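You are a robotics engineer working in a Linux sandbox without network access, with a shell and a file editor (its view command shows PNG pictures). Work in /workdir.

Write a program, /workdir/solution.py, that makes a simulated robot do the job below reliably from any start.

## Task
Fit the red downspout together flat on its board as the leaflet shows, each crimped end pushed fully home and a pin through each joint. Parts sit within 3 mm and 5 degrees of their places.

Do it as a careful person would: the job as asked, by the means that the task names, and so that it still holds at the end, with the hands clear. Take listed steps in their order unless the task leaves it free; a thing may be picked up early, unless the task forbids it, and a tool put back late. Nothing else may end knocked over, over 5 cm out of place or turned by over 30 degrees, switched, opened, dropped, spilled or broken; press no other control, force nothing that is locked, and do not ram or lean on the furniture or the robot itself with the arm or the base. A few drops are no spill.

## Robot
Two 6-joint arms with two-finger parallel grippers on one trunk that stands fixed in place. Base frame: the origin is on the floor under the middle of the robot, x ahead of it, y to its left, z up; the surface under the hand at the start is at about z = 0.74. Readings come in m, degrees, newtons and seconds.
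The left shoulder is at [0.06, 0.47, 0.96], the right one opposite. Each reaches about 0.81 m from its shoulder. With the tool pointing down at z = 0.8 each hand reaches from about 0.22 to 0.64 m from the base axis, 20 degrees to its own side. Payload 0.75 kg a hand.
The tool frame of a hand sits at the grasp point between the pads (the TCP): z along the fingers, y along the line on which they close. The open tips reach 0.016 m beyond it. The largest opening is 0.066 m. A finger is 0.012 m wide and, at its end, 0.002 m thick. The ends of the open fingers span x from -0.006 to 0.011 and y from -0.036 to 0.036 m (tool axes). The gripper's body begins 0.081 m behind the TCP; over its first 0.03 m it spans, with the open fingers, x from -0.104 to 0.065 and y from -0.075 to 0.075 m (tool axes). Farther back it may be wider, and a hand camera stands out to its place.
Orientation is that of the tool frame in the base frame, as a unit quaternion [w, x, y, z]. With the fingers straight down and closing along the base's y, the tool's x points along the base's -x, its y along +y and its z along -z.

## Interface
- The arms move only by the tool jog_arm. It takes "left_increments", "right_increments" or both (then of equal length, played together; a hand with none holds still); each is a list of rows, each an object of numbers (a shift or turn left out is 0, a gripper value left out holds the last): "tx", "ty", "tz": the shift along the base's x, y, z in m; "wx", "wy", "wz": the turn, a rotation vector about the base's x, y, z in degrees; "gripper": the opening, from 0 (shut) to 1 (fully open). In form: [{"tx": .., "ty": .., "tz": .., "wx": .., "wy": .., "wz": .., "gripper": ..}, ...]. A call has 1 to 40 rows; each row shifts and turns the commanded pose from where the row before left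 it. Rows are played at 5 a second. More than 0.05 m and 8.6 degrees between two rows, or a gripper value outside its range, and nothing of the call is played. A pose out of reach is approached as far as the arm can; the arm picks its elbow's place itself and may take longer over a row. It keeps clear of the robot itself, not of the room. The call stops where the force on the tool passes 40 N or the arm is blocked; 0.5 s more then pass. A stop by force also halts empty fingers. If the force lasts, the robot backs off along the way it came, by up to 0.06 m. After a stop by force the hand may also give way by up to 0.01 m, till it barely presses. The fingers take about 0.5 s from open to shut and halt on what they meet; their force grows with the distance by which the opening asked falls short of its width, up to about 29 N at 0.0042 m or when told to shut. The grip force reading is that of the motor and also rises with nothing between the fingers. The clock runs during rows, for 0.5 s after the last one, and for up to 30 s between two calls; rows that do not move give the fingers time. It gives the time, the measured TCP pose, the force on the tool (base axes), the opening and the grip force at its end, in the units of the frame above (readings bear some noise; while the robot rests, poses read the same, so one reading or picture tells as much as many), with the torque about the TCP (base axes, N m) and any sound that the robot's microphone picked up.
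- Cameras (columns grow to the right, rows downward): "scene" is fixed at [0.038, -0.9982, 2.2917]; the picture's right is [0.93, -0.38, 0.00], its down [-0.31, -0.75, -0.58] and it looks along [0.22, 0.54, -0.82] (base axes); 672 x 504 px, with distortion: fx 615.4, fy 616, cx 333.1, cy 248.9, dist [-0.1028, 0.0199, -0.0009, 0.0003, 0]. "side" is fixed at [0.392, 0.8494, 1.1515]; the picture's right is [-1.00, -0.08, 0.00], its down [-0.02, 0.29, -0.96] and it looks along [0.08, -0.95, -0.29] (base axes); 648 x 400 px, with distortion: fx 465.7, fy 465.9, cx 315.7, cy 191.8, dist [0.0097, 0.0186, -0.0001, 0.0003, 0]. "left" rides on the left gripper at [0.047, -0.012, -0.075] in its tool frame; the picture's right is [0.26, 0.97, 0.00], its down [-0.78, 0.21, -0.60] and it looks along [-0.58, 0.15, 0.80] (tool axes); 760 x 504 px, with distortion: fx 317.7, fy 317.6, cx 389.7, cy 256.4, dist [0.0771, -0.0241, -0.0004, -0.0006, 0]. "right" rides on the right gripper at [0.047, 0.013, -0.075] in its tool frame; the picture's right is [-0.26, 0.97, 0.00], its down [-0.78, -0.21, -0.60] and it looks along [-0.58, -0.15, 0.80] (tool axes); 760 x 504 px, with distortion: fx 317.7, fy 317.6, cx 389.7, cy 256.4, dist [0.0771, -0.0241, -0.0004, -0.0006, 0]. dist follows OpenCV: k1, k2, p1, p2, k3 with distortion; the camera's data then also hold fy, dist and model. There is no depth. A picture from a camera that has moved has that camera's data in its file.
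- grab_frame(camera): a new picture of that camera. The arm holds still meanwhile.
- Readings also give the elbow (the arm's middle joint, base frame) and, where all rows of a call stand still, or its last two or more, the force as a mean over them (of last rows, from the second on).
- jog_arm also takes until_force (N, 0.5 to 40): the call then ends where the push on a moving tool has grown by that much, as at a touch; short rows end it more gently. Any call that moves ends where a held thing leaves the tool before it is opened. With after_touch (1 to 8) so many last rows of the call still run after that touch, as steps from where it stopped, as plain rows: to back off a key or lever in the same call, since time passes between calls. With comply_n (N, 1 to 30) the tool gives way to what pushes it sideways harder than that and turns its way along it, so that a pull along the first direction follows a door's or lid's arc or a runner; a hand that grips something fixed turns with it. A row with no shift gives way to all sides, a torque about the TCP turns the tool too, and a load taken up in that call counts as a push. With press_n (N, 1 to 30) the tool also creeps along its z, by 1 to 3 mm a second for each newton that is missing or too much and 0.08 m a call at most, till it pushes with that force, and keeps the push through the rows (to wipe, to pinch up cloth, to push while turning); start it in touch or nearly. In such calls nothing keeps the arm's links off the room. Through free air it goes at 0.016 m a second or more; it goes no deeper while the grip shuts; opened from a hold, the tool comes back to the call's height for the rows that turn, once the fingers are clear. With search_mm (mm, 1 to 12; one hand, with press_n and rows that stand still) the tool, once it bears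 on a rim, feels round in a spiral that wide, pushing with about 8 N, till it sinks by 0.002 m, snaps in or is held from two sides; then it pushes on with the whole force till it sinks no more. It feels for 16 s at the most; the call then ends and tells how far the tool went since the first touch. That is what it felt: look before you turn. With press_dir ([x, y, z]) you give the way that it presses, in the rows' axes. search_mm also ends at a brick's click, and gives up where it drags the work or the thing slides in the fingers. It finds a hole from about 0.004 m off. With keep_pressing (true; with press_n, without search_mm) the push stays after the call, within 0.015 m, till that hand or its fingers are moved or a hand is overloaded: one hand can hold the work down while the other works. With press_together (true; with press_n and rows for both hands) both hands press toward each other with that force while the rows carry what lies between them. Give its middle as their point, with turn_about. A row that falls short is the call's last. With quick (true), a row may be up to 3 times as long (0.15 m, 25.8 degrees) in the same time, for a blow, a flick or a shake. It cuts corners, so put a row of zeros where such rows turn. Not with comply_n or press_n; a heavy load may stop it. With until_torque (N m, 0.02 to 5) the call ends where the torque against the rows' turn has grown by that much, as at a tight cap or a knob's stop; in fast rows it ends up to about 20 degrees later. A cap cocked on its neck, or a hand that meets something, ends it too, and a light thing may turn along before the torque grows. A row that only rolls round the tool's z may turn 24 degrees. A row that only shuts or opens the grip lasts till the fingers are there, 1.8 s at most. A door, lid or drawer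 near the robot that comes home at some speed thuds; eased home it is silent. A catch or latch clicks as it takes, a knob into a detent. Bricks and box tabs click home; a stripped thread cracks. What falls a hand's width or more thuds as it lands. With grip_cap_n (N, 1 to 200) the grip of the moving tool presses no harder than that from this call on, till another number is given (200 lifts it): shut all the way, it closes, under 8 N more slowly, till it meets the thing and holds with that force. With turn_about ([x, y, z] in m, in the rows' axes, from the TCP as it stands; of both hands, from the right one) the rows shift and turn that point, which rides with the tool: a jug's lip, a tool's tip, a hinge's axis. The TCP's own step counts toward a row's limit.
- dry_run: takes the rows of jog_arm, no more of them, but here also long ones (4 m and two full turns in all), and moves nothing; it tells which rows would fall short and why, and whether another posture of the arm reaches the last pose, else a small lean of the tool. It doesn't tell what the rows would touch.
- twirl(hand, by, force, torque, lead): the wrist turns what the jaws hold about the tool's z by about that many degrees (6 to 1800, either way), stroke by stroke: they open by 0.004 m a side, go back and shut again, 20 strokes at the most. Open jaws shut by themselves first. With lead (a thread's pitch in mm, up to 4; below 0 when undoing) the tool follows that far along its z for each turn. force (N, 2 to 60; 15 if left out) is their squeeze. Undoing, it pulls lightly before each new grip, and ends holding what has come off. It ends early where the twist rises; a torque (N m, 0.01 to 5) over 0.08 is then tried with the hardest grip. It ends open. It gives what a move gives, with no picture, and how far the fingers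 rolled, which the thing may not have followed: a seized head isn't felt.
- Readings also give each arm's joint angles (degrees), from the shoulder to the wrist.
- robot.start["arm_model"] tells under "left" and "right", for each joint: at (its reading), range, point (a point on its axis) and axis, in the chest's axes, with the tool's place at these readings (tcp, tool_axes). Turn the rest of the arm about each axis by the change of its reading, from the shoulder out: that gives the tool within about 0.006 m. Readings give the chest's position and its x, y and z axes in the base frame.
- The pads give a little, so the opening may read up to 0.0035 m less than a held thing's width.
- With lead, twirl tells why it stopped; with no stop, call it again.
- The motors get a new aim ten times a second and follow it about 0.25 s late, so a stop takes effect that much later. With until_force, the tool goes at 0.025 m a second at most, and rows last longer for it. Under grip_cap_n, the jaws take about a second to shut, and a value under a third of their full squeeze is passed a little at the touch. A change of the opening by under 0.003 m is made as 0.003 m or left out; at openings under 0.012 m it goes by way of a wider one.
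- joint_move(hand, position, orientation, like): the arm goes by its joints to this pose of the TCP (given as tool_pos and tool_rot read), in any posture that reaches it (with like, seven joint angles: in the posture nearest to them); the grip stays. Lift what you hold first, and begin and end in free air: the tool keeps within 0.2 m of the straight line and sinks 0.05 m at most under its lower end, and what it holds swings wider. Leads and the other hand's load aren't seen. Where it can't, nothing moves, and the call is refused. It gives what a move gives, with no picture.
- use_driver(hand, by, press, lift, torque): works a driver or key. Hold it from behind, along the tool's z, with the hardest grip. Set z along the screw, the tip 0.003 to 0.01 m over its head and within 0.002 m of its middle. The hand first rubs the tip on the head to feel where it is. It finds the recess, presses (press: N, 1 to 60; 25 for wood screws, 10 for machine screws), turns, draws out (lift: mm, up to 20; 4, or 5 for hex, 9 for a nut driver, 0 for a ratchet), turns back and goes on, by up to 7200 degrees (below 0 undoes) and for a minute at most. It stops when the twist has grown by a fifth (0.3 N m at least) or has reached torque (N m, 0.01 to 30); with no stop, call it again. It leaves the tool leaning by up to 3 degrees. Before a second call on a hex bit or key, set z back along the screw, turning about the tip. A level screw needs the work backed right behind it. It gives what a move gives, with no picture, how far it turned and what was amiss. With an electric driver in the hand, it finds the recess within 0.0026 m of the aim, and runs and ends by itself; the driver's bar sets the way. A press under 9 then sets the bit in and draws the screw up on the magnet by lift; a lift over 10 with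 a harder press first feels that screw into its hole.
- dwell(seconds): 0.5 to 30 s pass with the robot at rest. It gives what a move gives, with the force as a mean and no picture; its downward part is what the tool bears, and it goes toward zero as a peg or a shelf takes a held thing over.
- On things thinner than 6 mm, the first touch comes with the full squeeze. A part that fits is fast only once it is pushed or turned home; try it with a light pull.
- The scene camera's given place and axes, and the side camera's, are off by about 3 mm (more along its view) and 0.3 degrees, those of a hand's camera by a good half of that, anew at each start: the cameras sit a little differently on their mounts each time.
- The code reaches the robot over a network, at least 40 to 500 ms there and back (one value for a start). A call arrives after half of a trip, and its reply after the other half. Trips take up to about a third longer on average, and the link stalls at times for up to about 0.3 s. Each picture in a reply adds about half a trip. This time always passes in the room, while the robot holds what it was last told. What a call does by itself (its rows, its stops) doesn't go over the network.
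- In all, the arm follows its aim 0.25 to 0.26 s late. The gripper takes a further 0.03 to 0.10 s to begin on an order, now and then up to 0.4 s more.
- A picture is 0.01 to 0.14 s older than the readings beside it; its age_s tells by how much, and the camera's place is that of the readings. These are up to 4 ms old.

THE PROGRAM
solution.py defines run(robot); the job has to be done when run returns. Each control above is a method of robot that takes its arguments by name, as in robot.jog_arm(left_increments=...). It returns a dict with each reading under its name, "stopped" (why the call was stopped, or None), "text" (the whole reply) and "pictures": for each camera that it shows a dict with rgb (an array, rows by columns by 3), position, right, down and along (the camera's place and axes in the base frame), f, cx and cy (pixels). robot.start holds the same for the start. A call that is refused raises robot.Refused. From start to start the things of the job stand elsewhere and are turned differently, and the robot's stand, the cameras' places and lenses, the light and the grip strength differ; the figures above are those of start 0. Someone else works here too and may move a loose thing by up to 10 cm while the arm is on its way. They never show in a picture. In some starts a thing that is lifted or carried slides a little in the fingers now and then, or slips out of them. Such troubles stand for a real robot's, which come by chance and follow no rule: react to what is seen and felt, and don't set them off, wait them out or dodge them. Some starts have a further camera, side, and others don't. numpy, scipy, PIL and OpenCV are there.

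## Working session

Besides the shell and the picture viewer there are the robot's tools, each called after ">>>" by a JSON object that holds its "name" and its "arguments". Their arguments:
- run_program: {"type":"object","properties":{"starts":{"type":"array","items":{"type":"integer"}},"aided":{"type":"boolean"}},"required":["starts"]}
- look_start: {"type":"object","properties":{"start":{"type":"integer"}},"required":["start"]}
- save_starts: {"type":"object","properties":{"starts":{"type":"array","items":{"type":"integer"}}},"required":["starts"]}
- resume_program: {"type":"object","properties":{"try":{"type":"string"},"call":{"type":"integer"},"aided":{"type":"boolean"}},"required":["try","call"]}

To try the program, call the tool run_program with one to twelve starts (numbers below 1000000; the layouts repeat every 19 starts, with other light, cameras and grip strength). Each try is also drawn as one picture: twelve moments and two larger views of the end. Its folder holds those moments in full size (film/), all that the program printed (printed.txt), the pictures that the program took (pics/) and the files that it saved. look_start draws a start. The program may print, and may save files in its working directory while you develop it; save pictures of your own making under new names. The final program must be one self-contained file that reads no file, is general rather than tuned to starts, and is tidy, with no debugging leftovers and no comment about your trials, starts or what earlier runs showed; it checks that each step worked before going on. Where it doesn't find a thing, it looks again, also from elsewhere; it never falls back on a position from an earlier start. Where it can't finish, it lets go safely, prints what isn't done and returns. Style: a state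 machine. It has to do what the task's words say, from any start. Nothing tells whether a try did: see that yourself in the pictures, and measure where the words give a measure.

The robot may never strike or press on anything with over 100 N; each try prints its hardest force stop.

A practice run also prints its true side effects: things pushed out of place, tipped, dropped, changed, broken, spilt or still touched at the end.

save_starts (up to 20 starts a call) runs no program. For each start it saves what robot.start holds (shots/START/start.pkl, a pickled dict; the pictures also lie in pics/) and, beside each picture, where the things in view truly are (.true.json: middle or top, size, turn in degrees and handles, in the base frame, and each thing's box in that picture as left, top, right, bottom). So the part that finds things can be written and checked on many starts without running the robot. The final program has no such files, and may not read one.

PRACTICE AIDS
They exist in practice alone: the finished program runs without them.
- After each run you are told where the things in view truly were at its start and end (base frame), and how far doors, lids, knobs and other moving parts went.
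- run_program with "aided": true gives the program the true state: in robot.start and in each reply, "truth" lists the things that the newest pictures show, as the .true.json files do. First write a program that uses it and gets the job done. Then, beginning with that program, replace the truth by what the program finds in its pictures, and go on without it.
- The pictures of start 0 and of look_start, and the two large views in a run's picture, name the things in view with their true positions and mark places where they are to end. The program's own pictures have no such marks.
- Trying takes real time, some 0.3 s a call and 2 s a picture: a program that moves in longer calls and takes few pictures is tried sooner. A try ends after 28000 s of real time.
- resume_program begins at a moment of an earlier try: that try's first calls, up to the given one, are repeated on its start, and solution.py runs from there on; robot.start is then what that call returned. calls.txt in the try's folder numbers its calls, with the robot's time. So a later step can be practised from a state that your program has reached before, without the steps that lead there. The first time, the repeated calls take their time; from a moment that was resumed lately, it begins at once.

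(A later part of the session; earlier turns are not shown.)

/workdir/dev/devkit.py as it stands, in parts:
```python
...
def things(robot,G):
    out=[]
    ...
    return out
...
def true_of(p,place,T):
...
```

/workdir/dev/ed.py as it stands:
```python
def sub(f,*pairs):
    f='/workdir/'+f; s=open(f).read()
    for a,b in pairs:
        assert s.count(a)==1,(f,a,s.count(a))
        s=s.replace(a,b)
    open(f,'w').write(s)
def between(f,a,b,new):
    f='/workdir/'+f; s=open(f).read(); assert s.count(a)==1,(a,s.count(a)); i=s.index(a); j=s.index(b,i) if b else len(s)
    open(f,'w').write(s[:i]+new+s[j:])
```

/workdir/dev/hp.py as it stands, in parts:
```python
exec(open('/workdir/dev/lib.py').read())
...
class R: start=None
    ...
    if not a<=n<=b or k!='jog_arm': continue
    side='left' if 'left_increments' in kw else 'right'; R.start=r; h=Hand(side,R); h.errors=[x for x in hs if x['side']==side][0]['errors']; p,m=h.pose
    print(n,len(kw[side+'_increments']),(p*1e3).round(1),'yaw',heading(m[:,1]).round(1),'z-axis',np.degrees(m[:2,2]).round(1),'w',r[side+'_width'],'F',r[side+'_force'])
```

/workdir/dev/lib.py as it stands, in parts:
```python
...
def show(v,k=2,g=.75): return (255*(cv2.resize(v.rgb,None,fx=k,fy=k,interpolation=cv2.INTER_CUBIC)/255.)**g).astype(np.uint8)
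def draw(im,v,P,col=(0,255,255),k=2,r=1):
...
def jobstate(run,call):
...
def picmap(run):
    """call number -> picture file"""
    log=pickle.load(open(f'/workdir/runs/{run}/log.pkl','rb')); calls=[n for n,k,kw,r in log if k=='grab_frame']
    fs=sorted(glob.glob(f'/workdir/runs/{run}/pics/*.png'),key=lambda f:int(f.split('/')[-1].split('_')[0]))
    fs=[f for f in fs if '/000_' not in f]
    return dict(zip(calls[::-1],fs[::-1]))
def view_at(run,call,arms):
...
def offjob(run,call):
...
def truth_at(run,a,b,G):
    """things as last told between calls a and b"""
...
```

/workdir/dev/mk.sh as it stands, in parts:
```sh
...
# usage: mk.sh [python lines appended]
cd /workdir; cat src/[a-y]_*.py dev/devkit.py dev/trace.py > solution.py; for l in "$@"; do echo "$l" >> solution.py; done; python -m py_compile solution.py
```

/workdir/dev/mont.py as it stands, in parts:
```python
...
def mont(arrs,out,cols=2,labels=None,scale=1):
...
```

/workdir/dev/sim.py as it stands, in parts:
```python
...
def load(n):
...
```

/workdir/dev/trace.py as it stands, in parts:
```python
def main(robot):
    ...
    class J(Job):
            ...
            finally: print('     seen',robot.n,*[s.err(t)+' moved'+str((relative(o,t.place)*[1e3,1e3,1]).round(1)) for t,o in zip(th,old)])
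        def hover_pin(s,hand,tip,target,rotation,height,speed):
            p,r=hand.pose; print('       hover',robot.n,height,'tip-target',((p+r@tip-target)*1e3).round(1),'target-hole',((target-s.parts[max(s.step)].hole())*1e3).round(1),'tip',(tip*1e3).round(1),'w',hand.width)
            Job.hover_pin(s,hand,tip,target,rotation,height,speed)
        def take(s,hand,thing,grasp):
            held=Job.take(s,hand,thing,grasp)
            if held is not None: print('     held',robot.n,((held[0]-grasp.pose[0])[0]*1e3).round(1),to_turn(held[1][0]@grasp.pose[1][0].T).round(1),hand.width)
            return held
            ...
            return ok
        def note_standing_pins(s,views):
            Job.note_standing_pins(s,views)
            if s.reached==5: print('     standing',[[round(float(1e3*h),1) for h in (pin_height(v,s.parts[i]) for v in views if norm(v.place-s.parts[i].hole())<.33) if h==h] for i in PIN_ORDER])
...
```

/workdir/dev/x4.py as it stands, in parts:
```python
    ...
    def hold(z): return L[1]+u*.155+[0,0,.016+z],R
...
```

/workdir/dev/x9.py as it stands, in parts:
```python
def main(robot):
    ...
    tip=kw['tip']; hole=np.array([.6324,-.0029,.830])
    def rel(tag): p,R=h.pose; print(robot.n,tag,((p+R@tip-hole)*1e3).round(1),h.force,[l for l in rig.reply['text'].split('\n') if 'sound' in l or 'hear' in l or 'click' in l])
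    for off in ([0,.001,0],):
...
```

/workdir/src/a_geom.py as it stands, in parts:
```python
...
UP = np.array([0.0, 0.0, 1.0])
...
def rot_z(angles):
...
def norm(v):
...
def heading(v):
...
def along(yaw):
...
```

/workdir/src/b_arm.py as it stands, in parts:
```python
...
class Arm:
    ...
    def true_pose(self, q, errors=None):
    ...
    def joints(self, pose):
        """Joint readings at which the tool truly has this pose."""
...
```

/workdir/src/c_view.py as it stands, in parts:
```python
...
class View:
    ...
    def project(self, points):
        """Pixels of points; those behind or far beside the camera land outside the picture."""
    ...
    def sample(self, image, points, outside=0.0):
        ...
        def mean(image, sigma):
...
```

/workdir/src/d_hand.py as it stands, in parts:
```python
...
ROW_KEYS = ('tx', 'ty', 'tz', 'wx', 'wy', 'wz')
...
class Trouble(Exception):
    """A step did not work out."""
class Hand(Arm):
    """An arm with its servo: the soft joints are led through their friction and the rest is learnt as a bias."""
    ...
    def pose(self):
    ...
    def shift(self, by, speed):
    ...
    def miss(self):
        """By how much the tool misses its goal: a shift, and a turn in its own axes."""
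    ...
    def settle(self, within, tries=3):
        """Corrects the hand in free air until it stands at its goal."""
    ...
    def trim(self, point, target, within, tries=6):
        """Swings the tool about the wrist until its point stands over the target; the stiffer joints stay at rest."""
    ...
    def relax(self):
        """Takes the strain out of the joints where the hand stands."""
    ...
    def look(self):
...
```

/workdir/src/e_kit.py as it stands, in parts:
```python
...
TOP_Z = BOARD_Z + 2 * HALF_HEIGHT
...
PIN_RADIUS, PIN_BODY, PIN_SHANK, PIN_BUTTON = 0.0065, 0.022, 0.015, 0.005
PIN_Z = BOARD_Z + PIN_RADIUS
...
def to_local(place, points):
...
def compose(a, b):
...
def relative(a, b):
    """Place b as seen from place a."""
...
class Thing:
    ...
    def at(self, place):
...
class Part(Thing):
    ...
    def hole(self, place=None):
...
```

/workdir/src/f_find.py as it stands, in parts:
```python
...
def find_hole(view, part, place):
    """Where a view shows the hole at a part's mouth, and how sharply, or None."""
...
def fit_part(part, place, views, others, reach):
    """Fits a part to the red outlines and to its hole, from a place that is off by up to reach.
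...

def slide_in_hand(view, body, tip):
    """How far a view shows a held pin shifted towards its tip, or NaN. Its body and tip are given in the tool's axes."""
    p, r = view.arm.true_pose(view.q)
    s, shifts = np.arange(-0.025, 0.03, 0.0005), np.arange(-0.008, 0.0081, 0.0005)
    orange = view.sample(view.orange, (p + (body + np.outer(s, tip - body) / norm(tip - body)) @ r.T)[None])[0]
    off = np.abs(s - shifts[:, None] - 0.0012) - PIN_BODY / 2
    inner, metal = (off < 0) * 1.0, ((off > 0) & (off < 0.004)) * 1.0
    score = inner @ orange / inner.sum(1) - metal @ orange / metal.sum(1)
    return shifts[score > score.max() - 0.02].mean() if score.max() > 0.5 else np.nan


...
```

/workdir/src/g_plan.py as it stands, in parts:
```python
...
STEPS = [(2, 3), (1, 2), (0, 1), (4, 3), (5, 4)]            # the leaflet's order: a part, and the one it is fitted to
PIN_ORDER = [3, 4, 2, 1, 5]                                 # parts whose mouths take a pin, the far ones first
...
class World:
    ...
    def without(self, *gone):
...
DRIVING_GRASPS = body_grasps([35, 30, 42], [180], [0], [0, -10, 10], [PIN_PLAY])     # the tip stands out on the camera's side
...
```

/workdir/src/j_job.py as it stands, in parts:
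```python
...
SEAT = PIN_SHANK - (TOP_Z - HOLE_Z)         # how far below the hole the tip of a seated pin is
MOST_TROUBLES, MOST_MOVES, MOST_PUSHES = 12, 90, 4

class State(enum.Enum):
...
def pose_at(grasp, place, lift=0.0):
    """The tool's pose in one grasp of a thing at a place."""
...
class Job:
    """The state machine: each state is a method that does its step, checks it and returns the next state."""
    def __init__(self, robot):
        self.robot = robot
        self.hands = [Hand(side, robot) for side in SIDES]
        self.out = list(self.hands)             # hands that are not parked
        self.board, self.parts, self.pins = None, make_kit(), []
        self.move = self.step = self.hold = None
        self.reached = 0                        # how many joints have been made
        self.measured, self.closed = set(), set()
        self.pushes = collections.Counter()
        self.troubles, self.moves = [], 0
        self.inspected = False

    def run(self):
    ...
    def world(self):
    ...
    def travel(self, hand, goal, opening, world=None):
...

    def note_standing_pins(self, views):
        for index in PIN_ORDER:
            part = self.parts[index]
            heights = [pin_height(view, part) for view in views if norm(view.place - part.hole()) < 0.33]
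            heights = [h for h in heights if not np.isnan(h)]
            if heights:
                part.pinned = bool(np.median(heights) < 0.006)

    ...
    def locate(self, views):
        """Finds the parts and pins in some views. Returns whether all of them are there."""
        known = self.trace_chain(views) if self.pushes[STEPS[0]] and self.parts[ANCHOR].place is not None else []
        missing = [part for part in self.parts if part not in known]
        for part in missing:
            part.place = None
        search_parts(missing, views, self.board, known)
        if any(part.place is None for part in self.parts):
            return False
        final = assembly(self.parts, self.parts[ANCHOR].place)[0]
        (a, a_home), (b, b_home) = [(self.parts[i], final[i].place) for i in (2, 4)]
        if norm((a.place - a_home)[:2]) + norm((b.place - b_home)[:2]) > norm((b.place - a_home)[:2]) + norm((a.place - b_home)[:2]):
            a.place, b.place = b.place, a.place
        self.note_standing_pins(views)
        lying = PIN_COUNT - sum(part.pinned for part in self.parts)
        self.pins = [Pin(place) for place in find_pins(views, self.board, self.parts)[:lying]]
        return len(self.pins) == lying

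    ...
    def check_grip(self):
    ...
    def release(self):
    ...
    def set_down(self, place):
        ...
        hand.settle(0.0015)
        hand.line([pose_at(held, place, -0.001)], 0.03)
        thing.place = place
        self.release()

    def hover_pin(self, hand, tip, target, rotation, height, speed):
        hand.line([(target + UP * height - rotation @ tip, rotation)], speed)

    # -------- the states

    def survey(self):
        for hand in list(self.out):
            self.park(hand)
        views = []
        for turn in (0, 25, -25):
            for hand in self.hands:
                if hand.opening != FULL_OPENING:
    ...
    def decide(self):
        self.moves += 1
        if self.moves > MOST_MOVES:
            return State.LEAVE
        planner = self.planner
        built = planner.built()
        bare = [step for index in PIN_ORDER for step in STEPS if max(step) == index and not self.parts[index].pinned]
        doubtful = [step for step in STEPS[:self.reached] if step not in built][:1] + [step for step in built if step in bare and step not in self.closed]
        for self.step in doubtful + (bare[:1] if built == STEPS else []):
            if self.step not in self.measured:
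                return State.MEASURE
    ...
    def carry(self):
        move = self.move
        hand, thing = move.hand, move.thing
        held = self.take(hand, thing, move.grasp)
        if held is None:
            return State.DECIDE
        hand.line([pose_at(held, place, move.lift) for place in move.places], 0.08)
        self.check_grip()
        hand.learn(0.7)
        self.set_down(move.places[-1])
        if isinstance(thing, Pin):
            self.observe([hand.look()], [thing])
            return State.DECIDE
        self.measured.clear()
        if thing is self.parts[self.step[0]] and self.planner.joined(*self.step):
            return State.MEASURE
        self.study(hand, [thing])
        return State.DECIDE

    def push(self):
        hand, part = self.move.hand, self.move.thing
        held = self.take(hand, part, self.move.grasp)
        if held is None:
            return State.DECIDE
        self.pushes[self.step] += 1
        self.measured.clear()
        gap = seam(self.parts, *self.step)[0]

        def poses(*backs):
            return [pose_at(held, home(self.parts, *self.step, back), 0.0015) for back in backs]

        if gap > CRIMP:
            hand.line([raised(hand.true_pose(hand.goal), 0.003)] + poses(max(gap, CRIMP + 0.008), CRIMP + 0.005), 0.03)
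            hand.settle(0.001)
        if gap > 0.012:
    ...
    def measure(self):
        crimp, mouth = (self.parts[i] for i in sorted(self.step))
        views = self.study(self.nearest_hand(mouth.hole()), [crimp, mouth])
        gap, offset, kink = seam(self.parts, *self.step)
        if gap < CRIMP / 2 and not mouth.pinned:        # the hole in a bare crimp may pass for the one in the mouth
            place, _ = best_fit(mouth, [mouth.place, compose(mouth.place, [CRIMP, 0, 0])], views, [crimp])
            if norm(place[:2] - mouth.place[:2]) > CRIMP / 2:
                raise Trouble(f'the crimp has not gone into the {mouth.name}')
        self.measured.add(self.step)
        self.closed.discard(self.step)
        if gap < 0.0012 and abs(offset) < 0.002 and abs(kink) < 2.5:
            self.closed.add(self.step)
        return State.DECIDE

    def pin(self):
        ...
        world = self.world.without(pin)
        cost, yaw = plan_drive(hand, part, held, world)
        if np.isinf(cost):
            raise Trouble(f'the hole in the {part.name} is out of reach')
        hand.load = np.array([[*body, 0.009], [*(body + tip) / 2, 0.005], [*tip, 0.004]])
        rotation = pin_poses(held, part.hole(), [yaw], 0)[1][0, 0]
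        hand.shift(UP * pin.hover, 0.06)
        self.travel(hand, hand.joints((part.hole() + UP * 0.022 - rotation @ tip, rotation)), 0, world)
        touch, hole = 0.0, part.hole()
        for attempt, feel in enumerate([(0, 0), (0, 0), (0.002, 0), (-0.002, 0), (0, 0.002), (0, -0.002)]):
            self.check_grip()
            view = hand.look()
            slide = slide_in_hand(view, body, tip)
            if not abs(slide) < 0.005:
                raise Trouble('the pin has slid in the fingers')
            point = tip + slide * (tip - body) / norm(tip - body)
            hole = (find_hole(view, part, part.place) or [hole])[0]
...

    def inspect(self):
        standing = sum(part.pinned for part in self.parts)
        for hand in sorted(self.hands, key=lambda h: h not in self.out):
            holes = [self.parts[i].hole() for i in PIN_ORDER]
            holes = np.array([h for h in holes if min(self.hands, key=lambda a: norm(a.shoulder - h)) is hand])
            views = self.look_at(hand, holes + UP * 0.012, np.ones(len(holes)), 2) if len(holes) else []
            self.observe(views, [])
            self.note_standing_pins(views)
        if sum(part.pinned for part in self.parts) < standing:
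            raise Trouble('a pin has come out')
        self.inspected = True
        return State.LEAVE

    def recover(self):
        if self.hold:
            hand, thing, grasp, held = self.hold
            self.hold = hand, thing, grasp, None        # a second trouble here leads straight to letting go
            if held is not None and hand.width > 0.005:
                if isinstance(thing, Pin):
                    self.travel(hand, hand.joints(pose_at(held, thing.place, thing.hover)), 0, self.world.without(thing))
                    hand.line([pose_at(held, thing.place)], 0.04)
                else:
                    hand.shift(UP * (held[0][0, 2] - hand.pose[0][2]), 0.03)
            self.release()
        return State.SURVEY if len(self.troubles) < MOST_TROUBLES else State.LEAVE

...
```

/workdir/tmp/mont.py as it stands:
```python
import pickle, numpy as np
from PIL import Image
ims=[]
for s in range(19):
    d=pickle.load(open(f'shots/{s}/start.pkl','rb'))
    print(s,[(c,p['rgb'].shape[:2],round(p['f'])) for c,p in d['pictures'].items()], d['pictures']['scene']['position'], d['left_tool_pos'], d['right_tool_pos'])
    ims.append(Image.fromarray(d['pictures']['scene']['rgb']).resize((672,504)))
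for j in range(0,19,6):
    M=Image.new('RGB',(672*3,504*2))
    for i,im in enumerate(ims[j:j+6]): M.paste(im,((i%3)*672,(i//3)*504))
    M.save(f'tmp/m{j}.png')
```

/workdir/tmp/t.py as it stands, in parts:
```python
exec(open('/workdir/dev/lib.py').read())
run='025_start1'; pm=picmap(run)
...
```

>>> {"name": "resume_program", "arguments": {"try": "025_start11", "call": 329, "aided": true}}

```text
start 11: the program ran to its end; ended at 1398 s after 373 calls; force stops 0; side effects: spout pin is still touched; picture: runs/027_start11/film.png
truly, at the start (base frame, m): red elbow middle [0.346, 0.41, 0.792], turned -90.0 degrees; short red pipe middle [0.346, 0.181, 0.792], turned 65.0 degrees; red elbow middle [0.534, 0.393, 0.792], turned -15.0 degrees; long red pipe middle [0.585, 0.011, 0.792], turned -90.0 degrees; red elbow middle [0.549, -0.31, 0.792], turned -90.0 degrees; medium red pipe middle [0.392, -0.313, 0.792], turned 165.0 degrees; sheet pin middle [0.467, 0.017, 0.758], turned -152.0 degrees; sheet pin middle [0.368, -0.085, 0.758], turned 12.0 degrees; sheet pin middle [0.396, 0.025, 0.758], turned 27.0 degrees; sheet pin middle [0.495, -0.02, 0.758], turned -140.0 degrees; sheet pin middle [0.513, 0.162, 0.758], turned -8.0 degrees; downspout kit board middle [0.45, 0.05, 0.755], turned -90.0 degrees
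truly, at the end (base frame, m): red elbow middle [0.423, 0.244, 0.792], turned -91.0 degrees; short red pipe middle [0.5, 0.195, 0.792], turned -16.0 degrees; red elbow middle [0.573, 0.137, 0.792], turned -16.0 degrees; long red pipe middle [0.593, -0.002, 0.792], turned -92.0 degrees; red elbow middle [0.553, -0.137, 0.792], turned -92.0 degrees; medium red pipe middle [0.451, -0.187, 0.792], turned -166.0 degrees; sheet pin middle [0.535, 0.185, 0.838], turned 106.0 degrees; sheet pin middle [0.375, -0.084, 0.759], turned 12.0 degrees; sheet pin middle [0.591, -0.088, 0.838], turned 60.0 degrees; sheet pin middle [0.468, 0.204, 0.838], turned 114.0 degrees; sheet pin middle [0.596, 0.081, 0.838], turned -133.0 degrees; downspout kit board middle [0.45, 0.05, 0.755], turned -90.0 degrees; downspout leaflet middle [0.881, 0.203, 0.873], turned -79.0 degrees
0.5 -0.9] moved[ 0.  0. -0.]
     seam C L [ 1.6  1.6 -1.9]
558 [743s] PUSH C right lean-35 tw0 tilt0 w57/66 lift0.0 cost4.4 [  0.587  -0.073 266.837]->[  0.585  -0.072 268.755]
     seen 560 C[ 0.1 -1.  -0.9] moved[-0.1 -0.5 -0. ]
     held 566 [ 0.5 -0.  -2.3] [-0.5 -0.4  0. ] 0.0564
571 [783s] MEASURE 
     seen 577 L[ 1.7 -1.3  0.4] moved[ 0.  -0.1  0.1] C[ 1.3 -0.  -1.4] moved[-0. -0.  0.]
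     seam C L [-0.3  0.8  0.2]
577 [797s] PIN C right lean35 tw0 [  0.405   0.022 117.   ]
     seen 580 p[1.1 0.8 0.3] moved[1.  1.1 0. ]
     held 583 [ 1.1 -0.  -0. ] [-0.3 -0.   0. ] 0.0115
       hover 586 0.005 tip-target [-1.1  2.6 24.4] target-hole [ 1.6  0.7 -0. ] tip [24.6 -0.  27.4] w 0.0115
     standing [[], [-2.5], [], [], []]
598 [870s] MEASURE 
     seen 606 S[ 0.8  0.4 -0.4] moved[ 0.  -0.   0.1] A[ 0.6 -1.  -0.4] moved[ 0.  0. -0.]
     seam S A [ 1.4  1.3 -1. ]
606 [898s] PUSH S left lean12 tw0 tilt0 w57/66 lift0.0 cost2.0 [  0.442   0.211 344.302]->[  0.445   0.213 343.299]
     seen 608 S[ 0.8 -0.5  0.1] moved[ 0.  -0.8  0.5]
     held 611 [-0.   0.   0.4] [ 0.1 -0.  -0. ] 0.0558
617 [939s] MEASURE 
     seen 623 S[ 0.2 -0.3 -0. ] moved[ 0.  0. -0.] A[ 0.5 -0.3 -0.4] moved[ 0.  0. -0.]
     seam S A [0.6 0.5 0.7]
623 [954s] PIN A left lean35 tw10 [  0.471   0.022 297.   ]
     seen 626 p[ 0.1  0.2 -0.7] moved[-0.4  0.   0. ]
     held 632 [ 2.1 -0.  -0. ] [ 0.3 -0.4 -0. ] 0.0115
       hover 636 0.005 tip-target [-2.  -2.5 25.1] target-hole [ 1.5 -0.   0. ] tip [22.4  0.  26.1] w 0.0115
     standing [[0.0], [], [-1.2], [], []]
652 [1051s] MEASURE 
     seen 660 B[0.8 1.5 0.7] moved[-0.  0. -0.] S[ 0.8  0.1 -0.7] moved[ 0.  -0.   0.1]
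     seam B S [ 6.2  0.3 -2.4]
660 [1075s] PUSH B left lean12 tw0 tilt0 w57/66 lift0.0 cost2.7 [  0.375   0.31  270.469]->[  0.386   0.312 268.053]
     seen 662 B[-0.1 -0.5  0.4] moved[-0.9 -2.  -0.3]
     held 668 [0.1 0.4 1.2] [-0.   0.1  0. ] 0.0561
673 [1129s] MEASURE 
     seen 679 B[0.3 0.8 0.8] moved[0. 0. 0.] S[0.8 0.1 0. ] moved[ 0.  0. -0.]
     seam B S [-0.7 -0.1 -0.7]
679 [1144s] PIN S left lean35 tw-10 [  0.498  -0.015 309.   ]
     seen 682 p[ 1.   0.5 -0.7] moved[-0.9  0.5  0. ]
     held 685 [ 1.4 -0.  -0. ] [-0.  -0.3  0. ] 0.0115
       hover 689 0.005 tip-target [ 0.7 -0.  25.1] target-hole [-0. -1.  0.] tip [22.4 -0.  26. ] w 0.0115
  !! TROUBLE 701 the pin does not go through the joint at the short pipe
TRUE seams [ 0.7 -2.1 -1. ] [-0.  1.  0.] [-0.4  0.4  0. ] [0.1 1.3 0. ] [ 2.7 -1.7  1. ]
```

```bash
cd /workdir && head -52 runs/027_start11/printed.txt | cut -c1-200; python dev/hp.py 027_start11 679 686 701
```

```text
329 [0s] PIN L left lean35 tw0 [ 0.486  0.095 39.   ]
     seen 332 p[   8.6    0.5 -178.7] moved[ 1.9 -0.2  3. ]
     held 337 [-0.6  0.   0. ] [-0.4  0.  -0. ] 0.0115
       hover 340 0.005 tip-target [-1.4 -0.6 24.6] target-hole [ 0.4 -0.2  0. ] tip [25.4 -0.1 27.9] w 0.0115
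       hover 344 0.022 tip-target [ 1.5 -2.  -0.2] target-hole [ 0.4 -0.2  0. ] tip [25.4 -0.1 27.9] w 0.0115
       hover 346 0.005 tip-target [-0.8  2.6 20.2] target-hole [ 1.7 -2.7 -1.2] tip [25.6 -0.1 28.1] w 0.0115
       hover 348 0.022 tip-target [ 2.7 -2.6  3.3] target-hole [ 1.7 -2.7 -1.2] tip [25.6 -0.1 28.1] w 0.0115
       hover 350 0.005 tip-target [ 0.3 -1.2 16.9] target-hole [ 0.9 -1.3  1.1] tip [25.4 -0.1 27.9] w 0.0115
       hover 353 0.022 tip-target [ 0.5 -1.6 -1.5] target-hole [ 0.9 -1.3  1.1] tip [25.4 -0.1 27.9] w 0.0115
       hover 355 0.005 tip-target [-1.6  1.  22.1] target-hole [ 1.6 -2.7 -1.4] tip [25.4 -0.1 27.9] w 0.0115
       hover 358 0.022 tip-target [ 2.2 -2.2  0.6] target-hole [ 1.6 -2.7 -1.4] tip [25.4 -0.1 27.9] w 0.0115
       hover 360 0.005 tip-target [-5.3  2.  19.5] target-hole [ 5.3 -5.2 -1.8] tip [25.6 -0.1 28.1] w 0.0115
       hover 362 0.022 tip-target [ 2.  -2.3  3.8] target-hole [ 5.3 -5.2 -1.8] tip [25.6 -0.1 28.1] w 0.0115
       hover 364 0.005 tip-target [ 5.  -1.3 15.3] target-hole [-0.8 -4.1  1. ] tip [25.4 -0.1 27.9] w 0.0115
       hover 367 0.022 tip-target [ 0.9 -0.  -1.6] target-hole [-0.8 -4.1  1. ] tip [25.4 -0.1 27.9] w 0.0115
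  !! TROUBLE 368 the pin does not go into the hole in the long pipe
368 [133s] RECOVER 
373 [154s] SURVEY 
     standing [[inf, inf, inf, inf, inf], [inf, 21.8, inf, inf, inf, inf], [inf, inf, inf, inf], [inf, inf], [inf, inf, inf, inf]]
  located True B[0.1 1.5 0.5] S[ 0.3  0.3 -0.8] A[ 0.6 -0.7 -0.7] L[-17.8   0.3   0.3] C[ 0.5  0.2 -1.1] M[-0.7  0.4  0. ] p[ 0.8 -0.3  0.3] p[-0.2 -0.4  0.3] p[ 0.8  0.3 -0.7] p[ 1.9  0.  -0.7] p[   
421 [311s] MEASURE 
     seen 427 A[ 0.6 -0.3 -1.1] moved[ 0.  -0.1  0.3] L[-18.   -5.3   2.4] moved[ 0.  -0.2  0.1]
  !! TROUBLE 427 the crimp has not gone into the long pipe
     seam A L [-14.5  -4.    1.5]
427 [333s] RECOVER 
427 [333s] SURVEY 
     standing [[inf, inf, inf, inf], [inf, 21.8, inf, inf, inf, inf], [inf, inf, inf, inf], [inf, inf], [inf, inf, inf, inf]]
  located True B[0.3 1.5 0.6] S[ 0.5  0.2 -0.9] A[ 0.7 -0.9 -0.5] L[-0.4  1.   0.1] C[ 1.   0.1 -1.5] M[-0.4  0.7 -0.2] p[ 0.8 -0.3  0.3] p[ 0.1 -0.3  0.3] p[ 0.5  0.2 -0.7] p[   8.5    0.5 -179.7] p[
474 [485s] MEASURE 
     seen 480 A[ 0.5 -0.5 -0.5] moved[ 0.  0. -0.] L[-0.5  0.2 -0.2] moved[ 0.  0. -0.]
     seam A L [ 3.8  0.5 -1.7]
480 [508s] MEASURE 
     seen 486 S[ 1.   0.4 -0.9] moved[ 0.  0. -0.] A[ 0.9 -0.5 -0.5] moved[-0.  0.  0.]
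     seam S A [-0.   0.6  0.4]
486 [523s] MEASURE 
     seen 492 B[-0.1  1.  -0.1] moved[-0. -0.  0.] S[ 0.2  0.2 -0.5] moved[-0. -0.  0.]
     seam B S [ 0.2  1.  -0.4]
492 [538s] MEASURE 
     seen 499 L[ 0.4 -0.4  0.2] moved[ 0.  -0.1  0. ] C[ 0.6 -0.3 -1. ] moved[-0.  0. -0.]
     seam C L [-0.3  1.5 -1.2]
499 [558s] MEASURE 
     seen 505 C[ 0.8 -0.6 -1. ] moved[-0.  0. -0.] M[-0.2  0.4 -0.3] moved[ 0. -0. -0.]
     seam M C [-0.8  0.3  0.7]
505 [571s] PUSH A left lean0 tw0 tilt0 w57/66 lift0.0 cost7.2 [  0.508   0.194 345.252]->[  0.51    0.191 343.918]
     seen 508 A[ 0.4 -0.3 -0.8] moved[-0.5  0.2 -0.3]
     held 511 [ 0.5  0.  -0.1] [0.2 0.3 0. ] 0.0564
517 [623s] MEASURE 
     seen 523 A[ 1.  -0.2 -0.6] moved[ 0.  -0.   0.1] L[-0.4  0.4 -0.1] moved[ 0.  0. -0.]
     seam A L [-0.5  0.9 -0.5]
523 [637s] PIN L left lean35 tw0 [ 0.488  0.095 42.   ]
     seen 526 p[   8.7    0.5 -179.7] moved[-0.3 -0.   0. ]
     held 532 [-0.2  0.  -0. ] [-0.6 -0.   0. ] 0.0115
686 7 [491.8  -3.9 799.8] yaw -150.9 z-axis [ 15.7 -28.6] w 0.0115 F [-1.0, -0.5, -0.8]
687 40 [476.9 131.5 925.5] yaw 66.0 z-axis [ 20.5 -41.9] w 0.0115 F [5.7, -2.9, -2.3]
688 25 [462.1 209.9 889. ] yaw 36.2 z-axis [ 27.6 -37.6] w 0.0115 F [0.5, -0.1, -2.2]
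690 6 [459.3 209.4 868.1] yaw 35.5 z-axis [ 27.1 -37.8] w 0.0115 F [-0.7, 0.0, -1.5]
691 4 [462.3 211.  868.9] yaw 36.3 z-axis [ 27.7 -37.8] w 0.0115 F [-0.3, 0.3, -1.5]
692 4 [462.5 211.  869. ] yaw 36.4 z-axis [ 27.8 -37.7] w 0.0115 F [1.1, -0.6, -1.3]
693 4 [460.9 210.  868.3] yaw 36.2 z-axis [ 27.4 -37.9] w 0.0115 F [1.4, -0.8, 0.3]
694 4 [460.9 210.  868.4] yaw 36.2 z-axis [ 27.4 -37.9] w 0.0115 F [0.9, -0.1, -0.1]
695 4 [461.9 211.  868.9] yaw 36.4 z-axis [ 27.7 -37.8] w 0.0115 F [0.3, 0.6, -0.1]
696 4 [461.3 209.6 869.5] yaw 35.9 z-axis [ 27.5 -38.2] w 0.0115 F [-0.9, -0.5, 0.2]
697 4 [461.4 209.6 869.6] yaw 35.9 z-axis [ 27.5 -38.2] w 0.0115 F [-1.2, 0.3, 0.1]
698 7 [461.9 210.2 855.8] yaw 36.0 z-axis [ 27.5 -37.9] w 0.0115 F [-1.4, 0.4, -1.2]
699 5 [463.6 209.1 852. ] yaw 36.1 z-axis [ 27.8 -38.2] w 0.0115 F [-2.1, 1.8, 4.2]
700 4 [464.5 208.7 851.6] yaw 36.1 z-axis [ 28.1 -38.5] w 0.0115 F [-4.4, 2.5, 6.1]
701 4 [465.  208.2 851.4] yaw 36.1 z-axis [ 28.2 -38.7] w 0.0115 F [-7.9, 5.3, 9.8]
```

```bash
cd /workdir && cat > dev/tp.py <<'E'
# tip track: RUN JOB A B tipx tipz part
exec(open('/workdir/dev/lib.py').read())
run,job,a,b=sys.argv[1],*map(int,sys.argv[2:5]); tip=np.array([float(sys.argv[5]),0,float(sys.argv[6])])/1e3; i='BSALCM'.index(sys.argv[7])
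j,arms=offjob(run,job); hole=j.parts[i].hole()
class R: start=None
for n,k,kw,r in pickle.load(open(f'/workdir/runs/{run}/log.pkl','rb')):
    if not a<=n<=b: continue
    if k=='grab_frame':
        R.truth=r['truth']; T=things(R,j.G); P=[t for t in T if 'pin' in t['name'] and t['p'][2]>.8 and norm(t['p'][:2]-hole[:2])<.02]
        try: print('    true pin middle-hole',[(((t['p']-hole)*1e3).round(1),t['tilt']) for t in P],'true hole',((j.parts[i].hole(true_of(j.parts[i],j.parts[i].place,T))-hole)*1e3).round(1))
        except ValueError: pass
        continue
    side='left' if 'left_increments' in kw else 'right'; R.start=r; h=Hand(side,R); h.errors=arms[side].errors; p,m=h.pose
    rows=kw[side+'_increments']; d=np.array([[x.get(k,0) for k in ROW_KEYS] for x in rows]).sum(0)
    print(n,len(rows),'tip-hole',((p+m@tip-hole)*1e3).round(1),'q',h.q.round(1),'cmd',(d[:3]*1e3).round(1),d[3:].round(1),'F',r[side+'_force'])
E
python dev/tp.py 027_start11 329 339 358 25.4 27.9 L; sed -n 53,64p runs/027_start11/printed.txt | cut -c1-150;  python dev/tp.py 027_start11 523 534 548 25.4 27.9 L
```

```text
339 35 tip-hole [-0.9 -0.7 24.6] q [-29.2  38.4  82.  -71.3  21.7  83.5] cmd [104.5   4.3  90.4] [-96.1  38.2  53.4] F [-0.5, -0.8, -0.6]
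    true pin middle-hole [(array([-2.6, -1.3, 44.5]), 1)] true hole [-1.1 -0.3  0. ]
341 6 tip-hole [-1.3 -1.   4. ] q [-29.2  40.5  82.6 -78.7  21.1  91. ] cmd [  1.7   0.1 -18.5] [-0.4 -0.1  0.1] F [-2.0, 0.6, -0.6]
342 4 tip-hole [2.5 0.8 6.3] q [-29.   40.5  82.5 -80.5  20.8  93.1] cmd [1.3 0.8 0.8] [-0.2 -0.2 -0. ] F [-1.6, 0.2, -1.8]
343 4 tip-hole [-0.2  0.   5.3] q [-29.   40.5  82.3 -77.9  21.6  90. ] cmd [-1.4 -0.7 -1. ] [-0.   0.5 -0.2] F [-2.0, 2.5, 1.8]
344 7 tip-hole [ 1.9 -2.2 -0.2] q [-29.   41.5  82.3 -83.6  21.3  96.1] cmd [  0.5  -0.2 -13.1] [-0.1 -0.1  0. ] F [-1.9, 1.0, 3.1]
345 7 tip-hole [ 1.   0.  19.2] q [-29.   39.2  81.6 -72.6  22.   84.6] cmd [-1.2  0.6 29.9] [ 0.2  0.2 -0.1] F [1.7, -0.5, -2.1]
    true pin middle-hole [(array([-0.6, -0.3, 39.5]), 1)] true hole [-0.1 -1.3  0. ]
347 6 tip-hole [ 1.9 -2.6  4.6] q [-29.2  41.1  81.3 -76.6  21.4  88.7] cmd [  1.9  -2.8 -17.7] [-0.1 -0.1  0. ] F [-3.6, 1.2, 0.5]
348 7 tip-hole [ 4.5 -5.2  2.3] q [-29.1  41.9  81.3 -82.6  21.4  94.6] cmd [  0.5  -0.2 -13.4] [-0.1 -0.1  0. ] F [-1.4, 0.5, 3.9]
349 7 tip-hole [ 1.3 -2.4 17.9] q [-29.1  39.7  81.1 -72.4  22.1  84.2] cmd [-1.2  0.6 30.1] [ 0.2  0.2 -0.1] F [1.7, -1.1, -0.2]
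    true pin middle-hole [(array([ 0.4, -2.3, 38.5]), 1)] true hole [-0.1 -1.3  0. ]
351 5 tip-hole [ 0.  -1.7  4.8] q [-29.1  40.7  82.  -78.2  21.4  90. ] cmd [ -0.2   1.  -14.8] [-0.1 -0.1  0. ] F [-0.6, -0.3, 0.2]
352 4 tip-hole [ 0.4 -1.6  5.1] q [-29.1  40.7  82.  -78.2  21.4  90.2] cmd [0.5 0.2 0.2] [ 0.  -0.1  0.1] F [-0.4, 0.5, 0.7]
353 7 tip-hole [ 1.4 -2.8 -0.4] q [-29.1  41.6  81.9 -81.6  21.3  94.1] cmd [  0.5  -0.2 -11.9] [-0.1 -0.1  0. ] F [-1.6, 0.3, 3.2]
354 7 tip-hole [ 0.1 -1.6 20.6] q [-29.1  39.1  81.7 -72.8  21.8  84.5] cmd [-1.6  0.3 28.5] [ 0.1  0.3 -0.2] F [3.4, -2.1, -0.6]
    true pin middle-hole [(array([-1.6, -1.3, 40.5]), 1)] true hole [-0.1 -2.3  0. ]
356 6 tip-hole [ 1.6 -1.8  3.2] q [-29.1  41.1  81.5 -77.4  21.3  89.8] cmd [  1.4  -1.7 -19.2] [-0.1 -0.1  0. ] F [-3.8, 2.0, -0.5]
357 4 tip-hole [ 2.  -3.   4.7] q [-29.1  41.1  81.6 -78.8  21.4  90.8] cmd [ 0.  -0.4  0.5] [-0.2 -0.1 -0. ] F [-0.7, 0.6, -0.4]
358 7 tip-hole [ 3.8 -4.8 -0.8] q [-29.2  42.   81.4 -82.9  21.1  95. ] cmd [  0.6  -0.2 -14. ] [-0.1 -0.1  0. ] F [-4.7, 3.2, 4.9]
       hover 535 0.005 tip-target [ 2.3 -1.3 26.9] target-hole [0. 0. 0.] tip [26.  -0.1 28.4] w 0.0115
     standing [[3.3], [inf], [], [], []]
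551 [723s] MEASURE 
     seen 558 L[-1.3 -1.1  0. ] moved[-0. -0. -0.] C[ 0.2 -0.5 -0.9] moved[ 0.  0. -0.]
     seam C L [ 1.6  1.6 -1.9]
558 [743s] PUSH C right lean-35 tw0 tilt0 w57/66 lift0.0 cost4.4 [  0.587  -0.073 266.837]->[  0.585  -0.072 268.755]
     seen 560 C[ 0.1 -1.  -0.9] moved[-0.1 -0.5 -0. ]
     held 566 [ 0.5 -0.  -2.3] [-0.5 -0.4  0. ] 0.0564
571 [783s] MEASURE 
     seen 577 L[ 1.7 -1.3  0.4] moved[ 0.  -0.1  0.1] C[ 1.3 -0.  -1.4] moved[-0. -0.  0.]
     seam C L [-0.3  0.8  0.2]
577 [797s] PIN C right lean35 tw0 [  0.405   0.022 117.   ]
534 34 tip-hole [ 2.3 -1.2 27.7] q [-29.8  39.   80.1 -68.1  21.   79.3] cmd [105.7   0.5  90. ] [-96.4  37.7  53.3] F [0.9, -1.1, 0.3]
    true pin middle-hole [(array([ 1.1, -2.3, 47.5]), 0)] true hole [-0.4 -0.4  0. ]
536 6 tip-hole [-2.8 -1.4  5.5] q [-29.8  40.8  81.4 -75.7  20.9  87.5] cmd [ -0.6   0.5 -19.3] [-0.3 -0.1 -0.3] F [-3.9, 1.5, 0.0]
537 4 tip-hole [2.1 0.7 7.5] q [-29.5  40.9  81.4 -77.8  20.4  89.7] cmd [2.1 1.4 0.3] [-0.3 -0.4  0.2] F [1.2, -1.8, 0.1]
538 4 tip-hole [-0.9  0.7  5. ] q [-29.5  40.9  81.7 -77.9  20.8  89.7] cmd [-1.4 -0.5 -1.3] [ 0.   0.3 -0.3] F [-3.5, 2.2, 0.1]
539 4 tip-hole [-0.8 -0.5  6.5] q [-29.5  40.9  81.7 -78.8  21.   90.3] cmd [ 0.5 -0.2  0.7] [-0.2 -0.2  0. ] F [-1.4, 0.5, 1.5]
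540 4 tip-hole [-0.6 -0.5  6.7] q [-29.5  40.9  81.6 -78.7  21.   90.1] cmd [ 0.4  0.3 -0. ] [ 0.1 -0.1  0.1] F [-2.5, 2.2, 0.5]
541 4 tip-hole [0.9 1.2 5.9] q [-29.5  40.9  81.5 -77.4  20.5  89.3] cmd [ 0.3  0.3 -0.1] [ 0.1 -0.   0.1] F [-3.9, 2.3, 0.3]
542 4 tip-hole [ 0.8 -0.1  7.2] q [-29.5  40.9  81.6 -79.   20.7  90.6] cmd [-0.5 -0.6  0.3] [-0.1  0.1 -0.2] F [-2.8, 0.8, 0.7]
543 4 tip-hole [0.2 1.  5.8] q [-29.5  40.9  81.5 -77.2  20.7  89.2] cmd [-0.4  0.1 -0.4] [ 0.1  0.1 -0.1] F [-3.0, 2.4, -0.8]
544 4 tip-hole [ 0.5 -0.7  7.5] q [-29.5  40.9  81.5 -78.9  20.9  90.4] cmd [-0.1 -0.4  0.4] [-0.2 -0.  -0.1] F [-0.4, -0.2, 0.7]
545 7 tip-hole [ -0.    0.6 -10.4] q [-29.3  42.8  81.5 -82.4  20.9  94.7] cmd [  0.6  -0.3 -14.5] [-0.1 -0.1  0. ] F [-2.8, 1.4, -1.7]
546 5 tip-hole [  1.5   0.  -11.7] q [-29.3  43.1  81.5 -84.8  20.7  97. ] cmd [ 0.2 -0.1 -4.2] [-0. -0.  0.] F [-1.4, 1.2, -0.5]
547 4 tip-hole [  3.2  -0.4 -11.9] q [-29.3  43.3  81.4 -86.5  20.5  98.7] cmd [ 0.1 -0.  -3. ] [-0. -0.  0.] F [2.3, -1.5, 1.2]
548 4 tip-hole [  3.1  -0.5 -11.7] q [-29.3  43.3  81.4 -86.9  20.6  99. ] cmd [2.5 0.5 3.5] [-0.4 -0.4  0.2] F [0.9, -1.0, -0.1]
```

```bash
cd /workdir && python - <<'E'
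exec(open('dev/ed.py').read())
between('src/f_find.py','def slide_in_hand',None,'''def pin_shift(view, middle, axis):
    """How far a view shows a pin's body shifted from a point along an axis, which runs to its button.

    It is NaN if that point is out of sight, and infinite if there is no pin."""
    sight = (view.place - middle) / norm(view.place - middle)
    slope = sight @ axis / norm(np.cross(sight, axis))
    s, shifts = np.arange(-0.05, 0.05, 0.0005), np.arange(-0.008, 0.0161, 0.0005)
    line = (middle + np.outer(s, axis))[None]
    if slope > 2.2 or view.sample(view.red | view.lit, line)[0, np.abs(s + 0.004 * slope) < PIN_BODY / 2].mean() < 0.6:
        return np.nan
    orange = view.sample(view.orange, line)[0]
    off = np.abs(s - shifts[:, None] + 0.004 * slope) - PIN_BODY / 2 - 0.001 * slope
    body, beyond = (off < 0) * 1.0, ((off > 0) & (off < 0.004)) * 1.0
    score = body @ orange / body.sum(1) - beyond @ orange / beyond.sum(1)
    return shifts[score > score.max() - 0.02].mean() if score.max() > 0.45 else np.inf


def pin_height(view, part):
    """How much too high a view shows the pin in a part's hole."""
    return pin_shift(view, np.r_[part.hole()[:2], TOP_Z + PIN_BODY / 2], UP)


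''')
between('src/j_job.py','    def hover_pin','    # -------- the states','''    def put_back(self):
        """Lays a held pin down where it was taken."""
        hand, pin, _, held = self.hold
        self.travel(hand, hand.joints(pose_at(held, pin.place, pin.hover)), 0, self.world.without(pin))
        self.set_down(pin.place)

    # -------- pinning

    def aim_pin(self, part, body, tip, rotation, feel):
        """Looks at the held pin and at a hole, and brings the tip just over it. Returns the tip and the spot aimed at."""
        hand, hole = self.hold[0], part.hole()
        self.check_grip()
        view, (p, r), axis = hand.look(), hand.pose, (body - tip) / norm(body - tip)
        slide = pin_shift(view, p + r @ body, r @ axis)
        if not abs(slide) < 0.006:
            raise Trouble('the pin has slid in the fingers')
        tip, hole = tip + slide * axis, (find_hole(view, part, part.place) or [hole])[0]
        target = hole + rot_z(heading(rotation[:, 2])) @ [feel[0] - 0.0005, feel[1], 0] - 0.0006 * along(part.place[2])
        hand.line([(target + UP * 0.005 - rotation @ tip, rotation)], 0.04)
        if norm(hand.miss()[:3]) > 0.003:
            hand.settle(0.003, 1)
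        hand.trim(tip, target, 0.0008)
        return tip, target

    def sink_pin(self, part, tip, target):
        """Lowers the held pin with a light push. If it stalls, its tip is steered to the side where the crimp's hole
        lies when a joint stands a little open. Returns whether the pin is seated."""
        hand, stalls = self.hold[0], 0
        for _ in range(9):
            now, goal = (p + r @ tip - target for p, r in (hand.pose, hand.true_pose(hand.goal)))
            blocked = now[2] - goal[2] > 0.003
            stalls += blocked
            if blocked and -now[2] > SEAT - 0.0035 or stalls > 3:
                break
            steer = (-0.001 * stalls * along(part.place[2]) - now) * blocked
            hand.shift(np.r_[steer[:2], max(now[2] - 0.0075, -SEAT - 0.0045) - goal[2]], 0.025)
        return -now[2] > SEAT - 0.0035

''')
between('src/j_job.py','        touch, hole = 0.0, part.hole()','    def inspect','''        self.measured.clear()
        for feel in FEELS[self.stalled[self.step] % len(FEELS)]:
            point, target = self.aim_pin(part, body, tip, rotation, feel)
            if self.sink_pin(part, point, target):
                break
            hand.relax()
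            hand.shift(UP * (target[2] + 0.022 - (hand.pose[0] + rotation @ point)[2]), 0.04)
        else:
            self.stalled[self.step] += 1
            self.put_back()
            self.troubles.append(f'the pin does not go through the joint at the {part.name}')
            return State.DECIDE
        self.pins.remove(pin)
        part.pinned = True
        self.release()
        self.note_standing_pins([hand.look()], [part])
        if not part.pinned:
            raise Trouble(f'the pin does not stand in the {part.name}')
        return State.DECIDE

''')
sub('src/j_job.py',
("""    def note_standing_pins(self, views):
        for index in PIN_ORDER:
            part = self.parts[index]
""","""    def note_standing_pins(self, views, parts):
        for part in parts:
"""),
("        self.note_standing_pins(views)\n        lying","        self.note_standing_pins(views, [self.parts[max(step)] for step in STEPS if self.pushes[step]])\n        lying"),
("""            holes = [self.parts[i].hole() for i in PIN_ORDER]
            holes = np.array([h for h in holes if min(self.hands, key=lambda a: norm(a.shoulder - h)) is hand])
""","""            parts = [self.parts[i] for i in PIN_ORDER if min(self.hands, key=lambda h: norm(h.shoulder - self.parts[i].hole())) is hand]
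            holes = np.array([part.hole() for part in parts])
"""),
("            self.note_standing_pins(views)\n","            self.note_standing_pins(views, parts)\n"),
("""                    self.travel(hand, hand.joints(pose_at(held, thing.place, thing.hover)), 0, self.world.without(thing))
                    hand.line([pose_at(held, thing.place)], 0.04)
                else:
                    hand.shift(UP * (held[0][0, 2] - hand.pose[0][2]), 0.03)
            self.release()
""","""                    self.put_back()
                else:
                    hand.shift(UP * (held[0][0, 2] - hand.pose[0][2]), 0.03)
            if self.hold:
                self.release()
"""),
("            self.hold = hand, thing, grasp, None        # a second trouble here leads straight to letting go\n            if held is not None and hand.width > 0.005:",
 "            again, self.recovering = self.recovering, True      # a second trouble here leads straight to letting go\n            if held is not None and hand.width > 0.005 and not again:"),
("        return State.SURVEY if len(self.troubles)","        self.recovering = False\n        return State.SURVEY if len(self.troubles)"),
("        self.inspected = False\n","        self.inspected = self.recovering = False\n"),
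("        self.pushes = collections.Counter()\n","        self.pushes, self.stalled = collections.Counter(), collections.Counter()\n"),
("MOST_TROUBLES, MOST_MOVES","""# Where a pin is tried in its first, second and third go at a hole: how far beyond it and beside it.
FEELS = [[(0, 0), (0, 0), (-0.003, 0)], [(0, 0), (0.003, 0), (-0.005, 0)], [(0, 0), (0, 0.0025), (0, -0.0025)]]
MOST_TROUBLES, MOST_MOVES"""),
("        if self.moves > MOST_MOVES:","        if self.moves > MOST_MOVES or len(self.troubles) >= MOST_TROUBLES:"),
("if gap < 0.0012 and abs(offset) < 0.002 and abs(kink) < 2.5:","if gap < (0.0004 if self.stalled[self.step] else 0.0016) and abs(offset) < 0.002 and abs(kink) < 2.5:"))
between('dev/trace.py','        def hover_pin','        def take','''        def sink_pin(s,part,tip,target):
            hand=s.hold[0]; f=lambda:((hand.pose[0]+hand.pose[1]@tip-target)*1e3).round(1); tr=[f()]; old=hand.shift
            def sh(*a): old(*a); tr.append(f())
            hand.shift=sh
            try: ok=Job.sink_pin(s,part,tip,target)
            finally: del hand.shift
            print('       sink',robot.n,ok,'tip',(tip*1e3).round(1),'aim',(to_local(part.place,target)[:2]*1e3-[15,0]).round(1),*tr); return ok
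''')
between('dev/trace.py','        def note_standing_pins','        def run','''        def note_standing_pins(s,views,parts):
            Job.note_standing_pins(s,views,parts)
            if s.reached==5: print('     standing',[[round(float(1e3*h),1) for h in (pin_height(v,p) for v in views if norm(v.place-p.hole())<.33) if h==h] for p in parts])
''')
E
cat > tmp/t.py <<'E'
exec(open('/workdir/dev/lib.py').read())
run='026_start11'; d,arms,kit,pins=jobstate(run,534); pm=picmap(run)
g=DRIVING_GRASPS[[0]]; held=g.pose[0][0],g.pose[1][0]
body, tip = ((np.array([x, 0, PIN_Z]) - held[0]) @ held[1] for x in (0, PIN_BODY / 2 + PIN_SHANK)); ax=(body-tip)/.026
for c in (338,341,351,478,481):
    v=view_at(run,c,arms); p,r=v.arm.true_pose(v.q); print(pin_shift(v,p+r@body,r@ax),end=' ')
run='027_start11'; pm=picmap(run); j,arms=offjob(run,679)
for c in sorted(pm):
    if c>548: v=view_at(run,c,arms); print(c,[round(float(1e3*pin_height(v,j.parts[i])),1) for i in PIN_ORDER])
j,arms=offjob(run,329); V=[view_at(run,c,arms) for c in sorted(pm) if 373<c<=421]; T=truth_at(run,373,421,j.G); L=j.parts[3]
for x in np.arange(-3,4)*.016:
    pl,m,h=fit_part(L,compose(L.place,[x,0,0]),V,[],.014); print((relative(true_of(L,pl,T),pl)*[1e3,1e3,1]).round(1),round(m),h)
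E
python tmp/t.py
```

```text
-0.002249999999999995 -0.001999999999999995 -0.001999999999999995 -0.0007499999999999937 -0.0004999999999999935 551 [0.5, inf, nan, nan, inf]
554 [2.3, inf, nan, nan, nan]
556 [nan, inf, nan, nan, nan]
558 [3.0, inf, nan, nan, inf]
560 [nan, nan, nan, nan, inf]
573 [-0.5, inf, nan, nan, nan]
575 [nan, inf, nan, nan, nan]
577 [0.8, inf, nan, nan, inf]
580 [nan, nan, nan, nan, nan]
586 [nan, inf, nan, nan, nan]
598 [nan, -0.2, nan, nan, nan]
602 [1.8, nan, nan, nan, nan]
604 [nan, nan, nan, nan, nan]
606 [nan, nan, nan, nan, nan]
608 [nan, nan, inf, nan, nan]
619 [5.2, nan, nan, nan, nan]
621 [nan, nan, nan, nan, nan]
623 [nan, nan, nan, nan, nan]
626 [nan, nan, nan, nan, nan]
636 [1.0, nan, inf, nan, nan]
652 [1.0, nan, 1.0, nan, nan]
656 [nan, nan, inf, nan, nan]
658 [3.8, nan, nan, inf, nan]
660 [5.0, 1.5, 6.8, nan, nan]
662 [1.5, nan, 0.5, inf, nan]
675 [nan, nan, nan, nan, nan]
677 [nan, nan, 13.5, nan, nan]
679 [nan, nan, nan, nan, nan]
682 [nan, nan, nan, nan, nan]
689 [-4.2, -0.2, 1.3, inf, inf]Traceback (most recent call last):
  File "/workdir/tmp/t.py", line 9, in <module>
    if c>548: v=view_at(run,c,arms); print(c,[round(float(1e3*pin_height(v,j.parts[i])),1) for i in PIN_ORDER])
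                ~~~~~~~^^^^^^^^^^^^
  File "<string>", line 40, in view_at
KeyError: 'scene'
```

```bash
cd /workdir && cat > tmp/t.py <<'E'
exec(open('/workdir/dev/lib.py').read())
run='027_start11'; pm=picmap(run); j,arms=offjob(run,679); ims=[]
for c,i in((660,3),(660,2),(677,2),(619,3),(689,3),(662,2)):
    v=view_at(run,c,arms); im=show(v,3); h=j.parts[i].hole(); draw(im,v,[h+UP*z for z in(0,.0015,.0125,.0235)],k=3,r=2); u=(v.project(h+UP*.01)*3).astype(int)+200
    ims.append(np.pad(im,((200,200),(200,200),(0,0)))[u[1]-150:u[1]+150,u[0]-130:u[0]+130])
mont(ims,'/workdir/tmp/a.png',6,None,1)
j,arms=offjob(run,329); V=[view_at(run,c,arms) for c in sorted(pm) if 373<c<=421]; T=truth_at(run,373,421,j.G); L=j.parts[3]
for x in np.arange(-3,4)*.016:
    pl,m,h=fit_part(L,compose(L.place,[x,0,0]),V,[],.014); print((relative(true_of(L,pl,T),pl)*[1e3,1e3,1]).round(1),round(m),h)
pl=true_of(L,pl,T)
for v in V:
    h=find_hole(v,L,pl); s=v.place-L.hole(pl); print(round(norm(s),2),round(s[2]/norm(s),2),h and (to_local(pl,h[0])*1e3).round(1)[:2],end='; ')
E
python tmp/t.py
```

```text
[-51.1  -1.1   0.9] 2602 0
[-36.3  -0.4   0.6] 3019 0
[-17.9  -0.    0.5] 2990 3
[-0.5  0.7  0.2] 2662 5
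[0.3 0.5 0.3] 2632 2
[32.7 -2.5  2. ] 2364 1
[42.2  0.4  0.6] 2603 0
0.54 0.57 None; 0.47 0.61 None; 0.32 0.53 None; 0.34 0.83 [14.8  1. ]; 0.43 0.71 None; 0.38 0.35 None; 0.28 0.65 [14.6  0.7]; 0.24 0.7 [14.3  1.3]; 0.27 0.75 [14.3  0.6]; 0.48 0.62 None; 0.57 0.53 None; 0.65 0.47 None; 0.6 0.47 None; 0.47 0.36 None; 0.42 0.67 None; 0.49 0.62 None; 0.47 0.29 None; 0.29 0.63 None; 0.33 0.51 [15.   0.9]; 0.38 0.52 None; 0.55 0.54 None; 0.68 0.44 None; 
```

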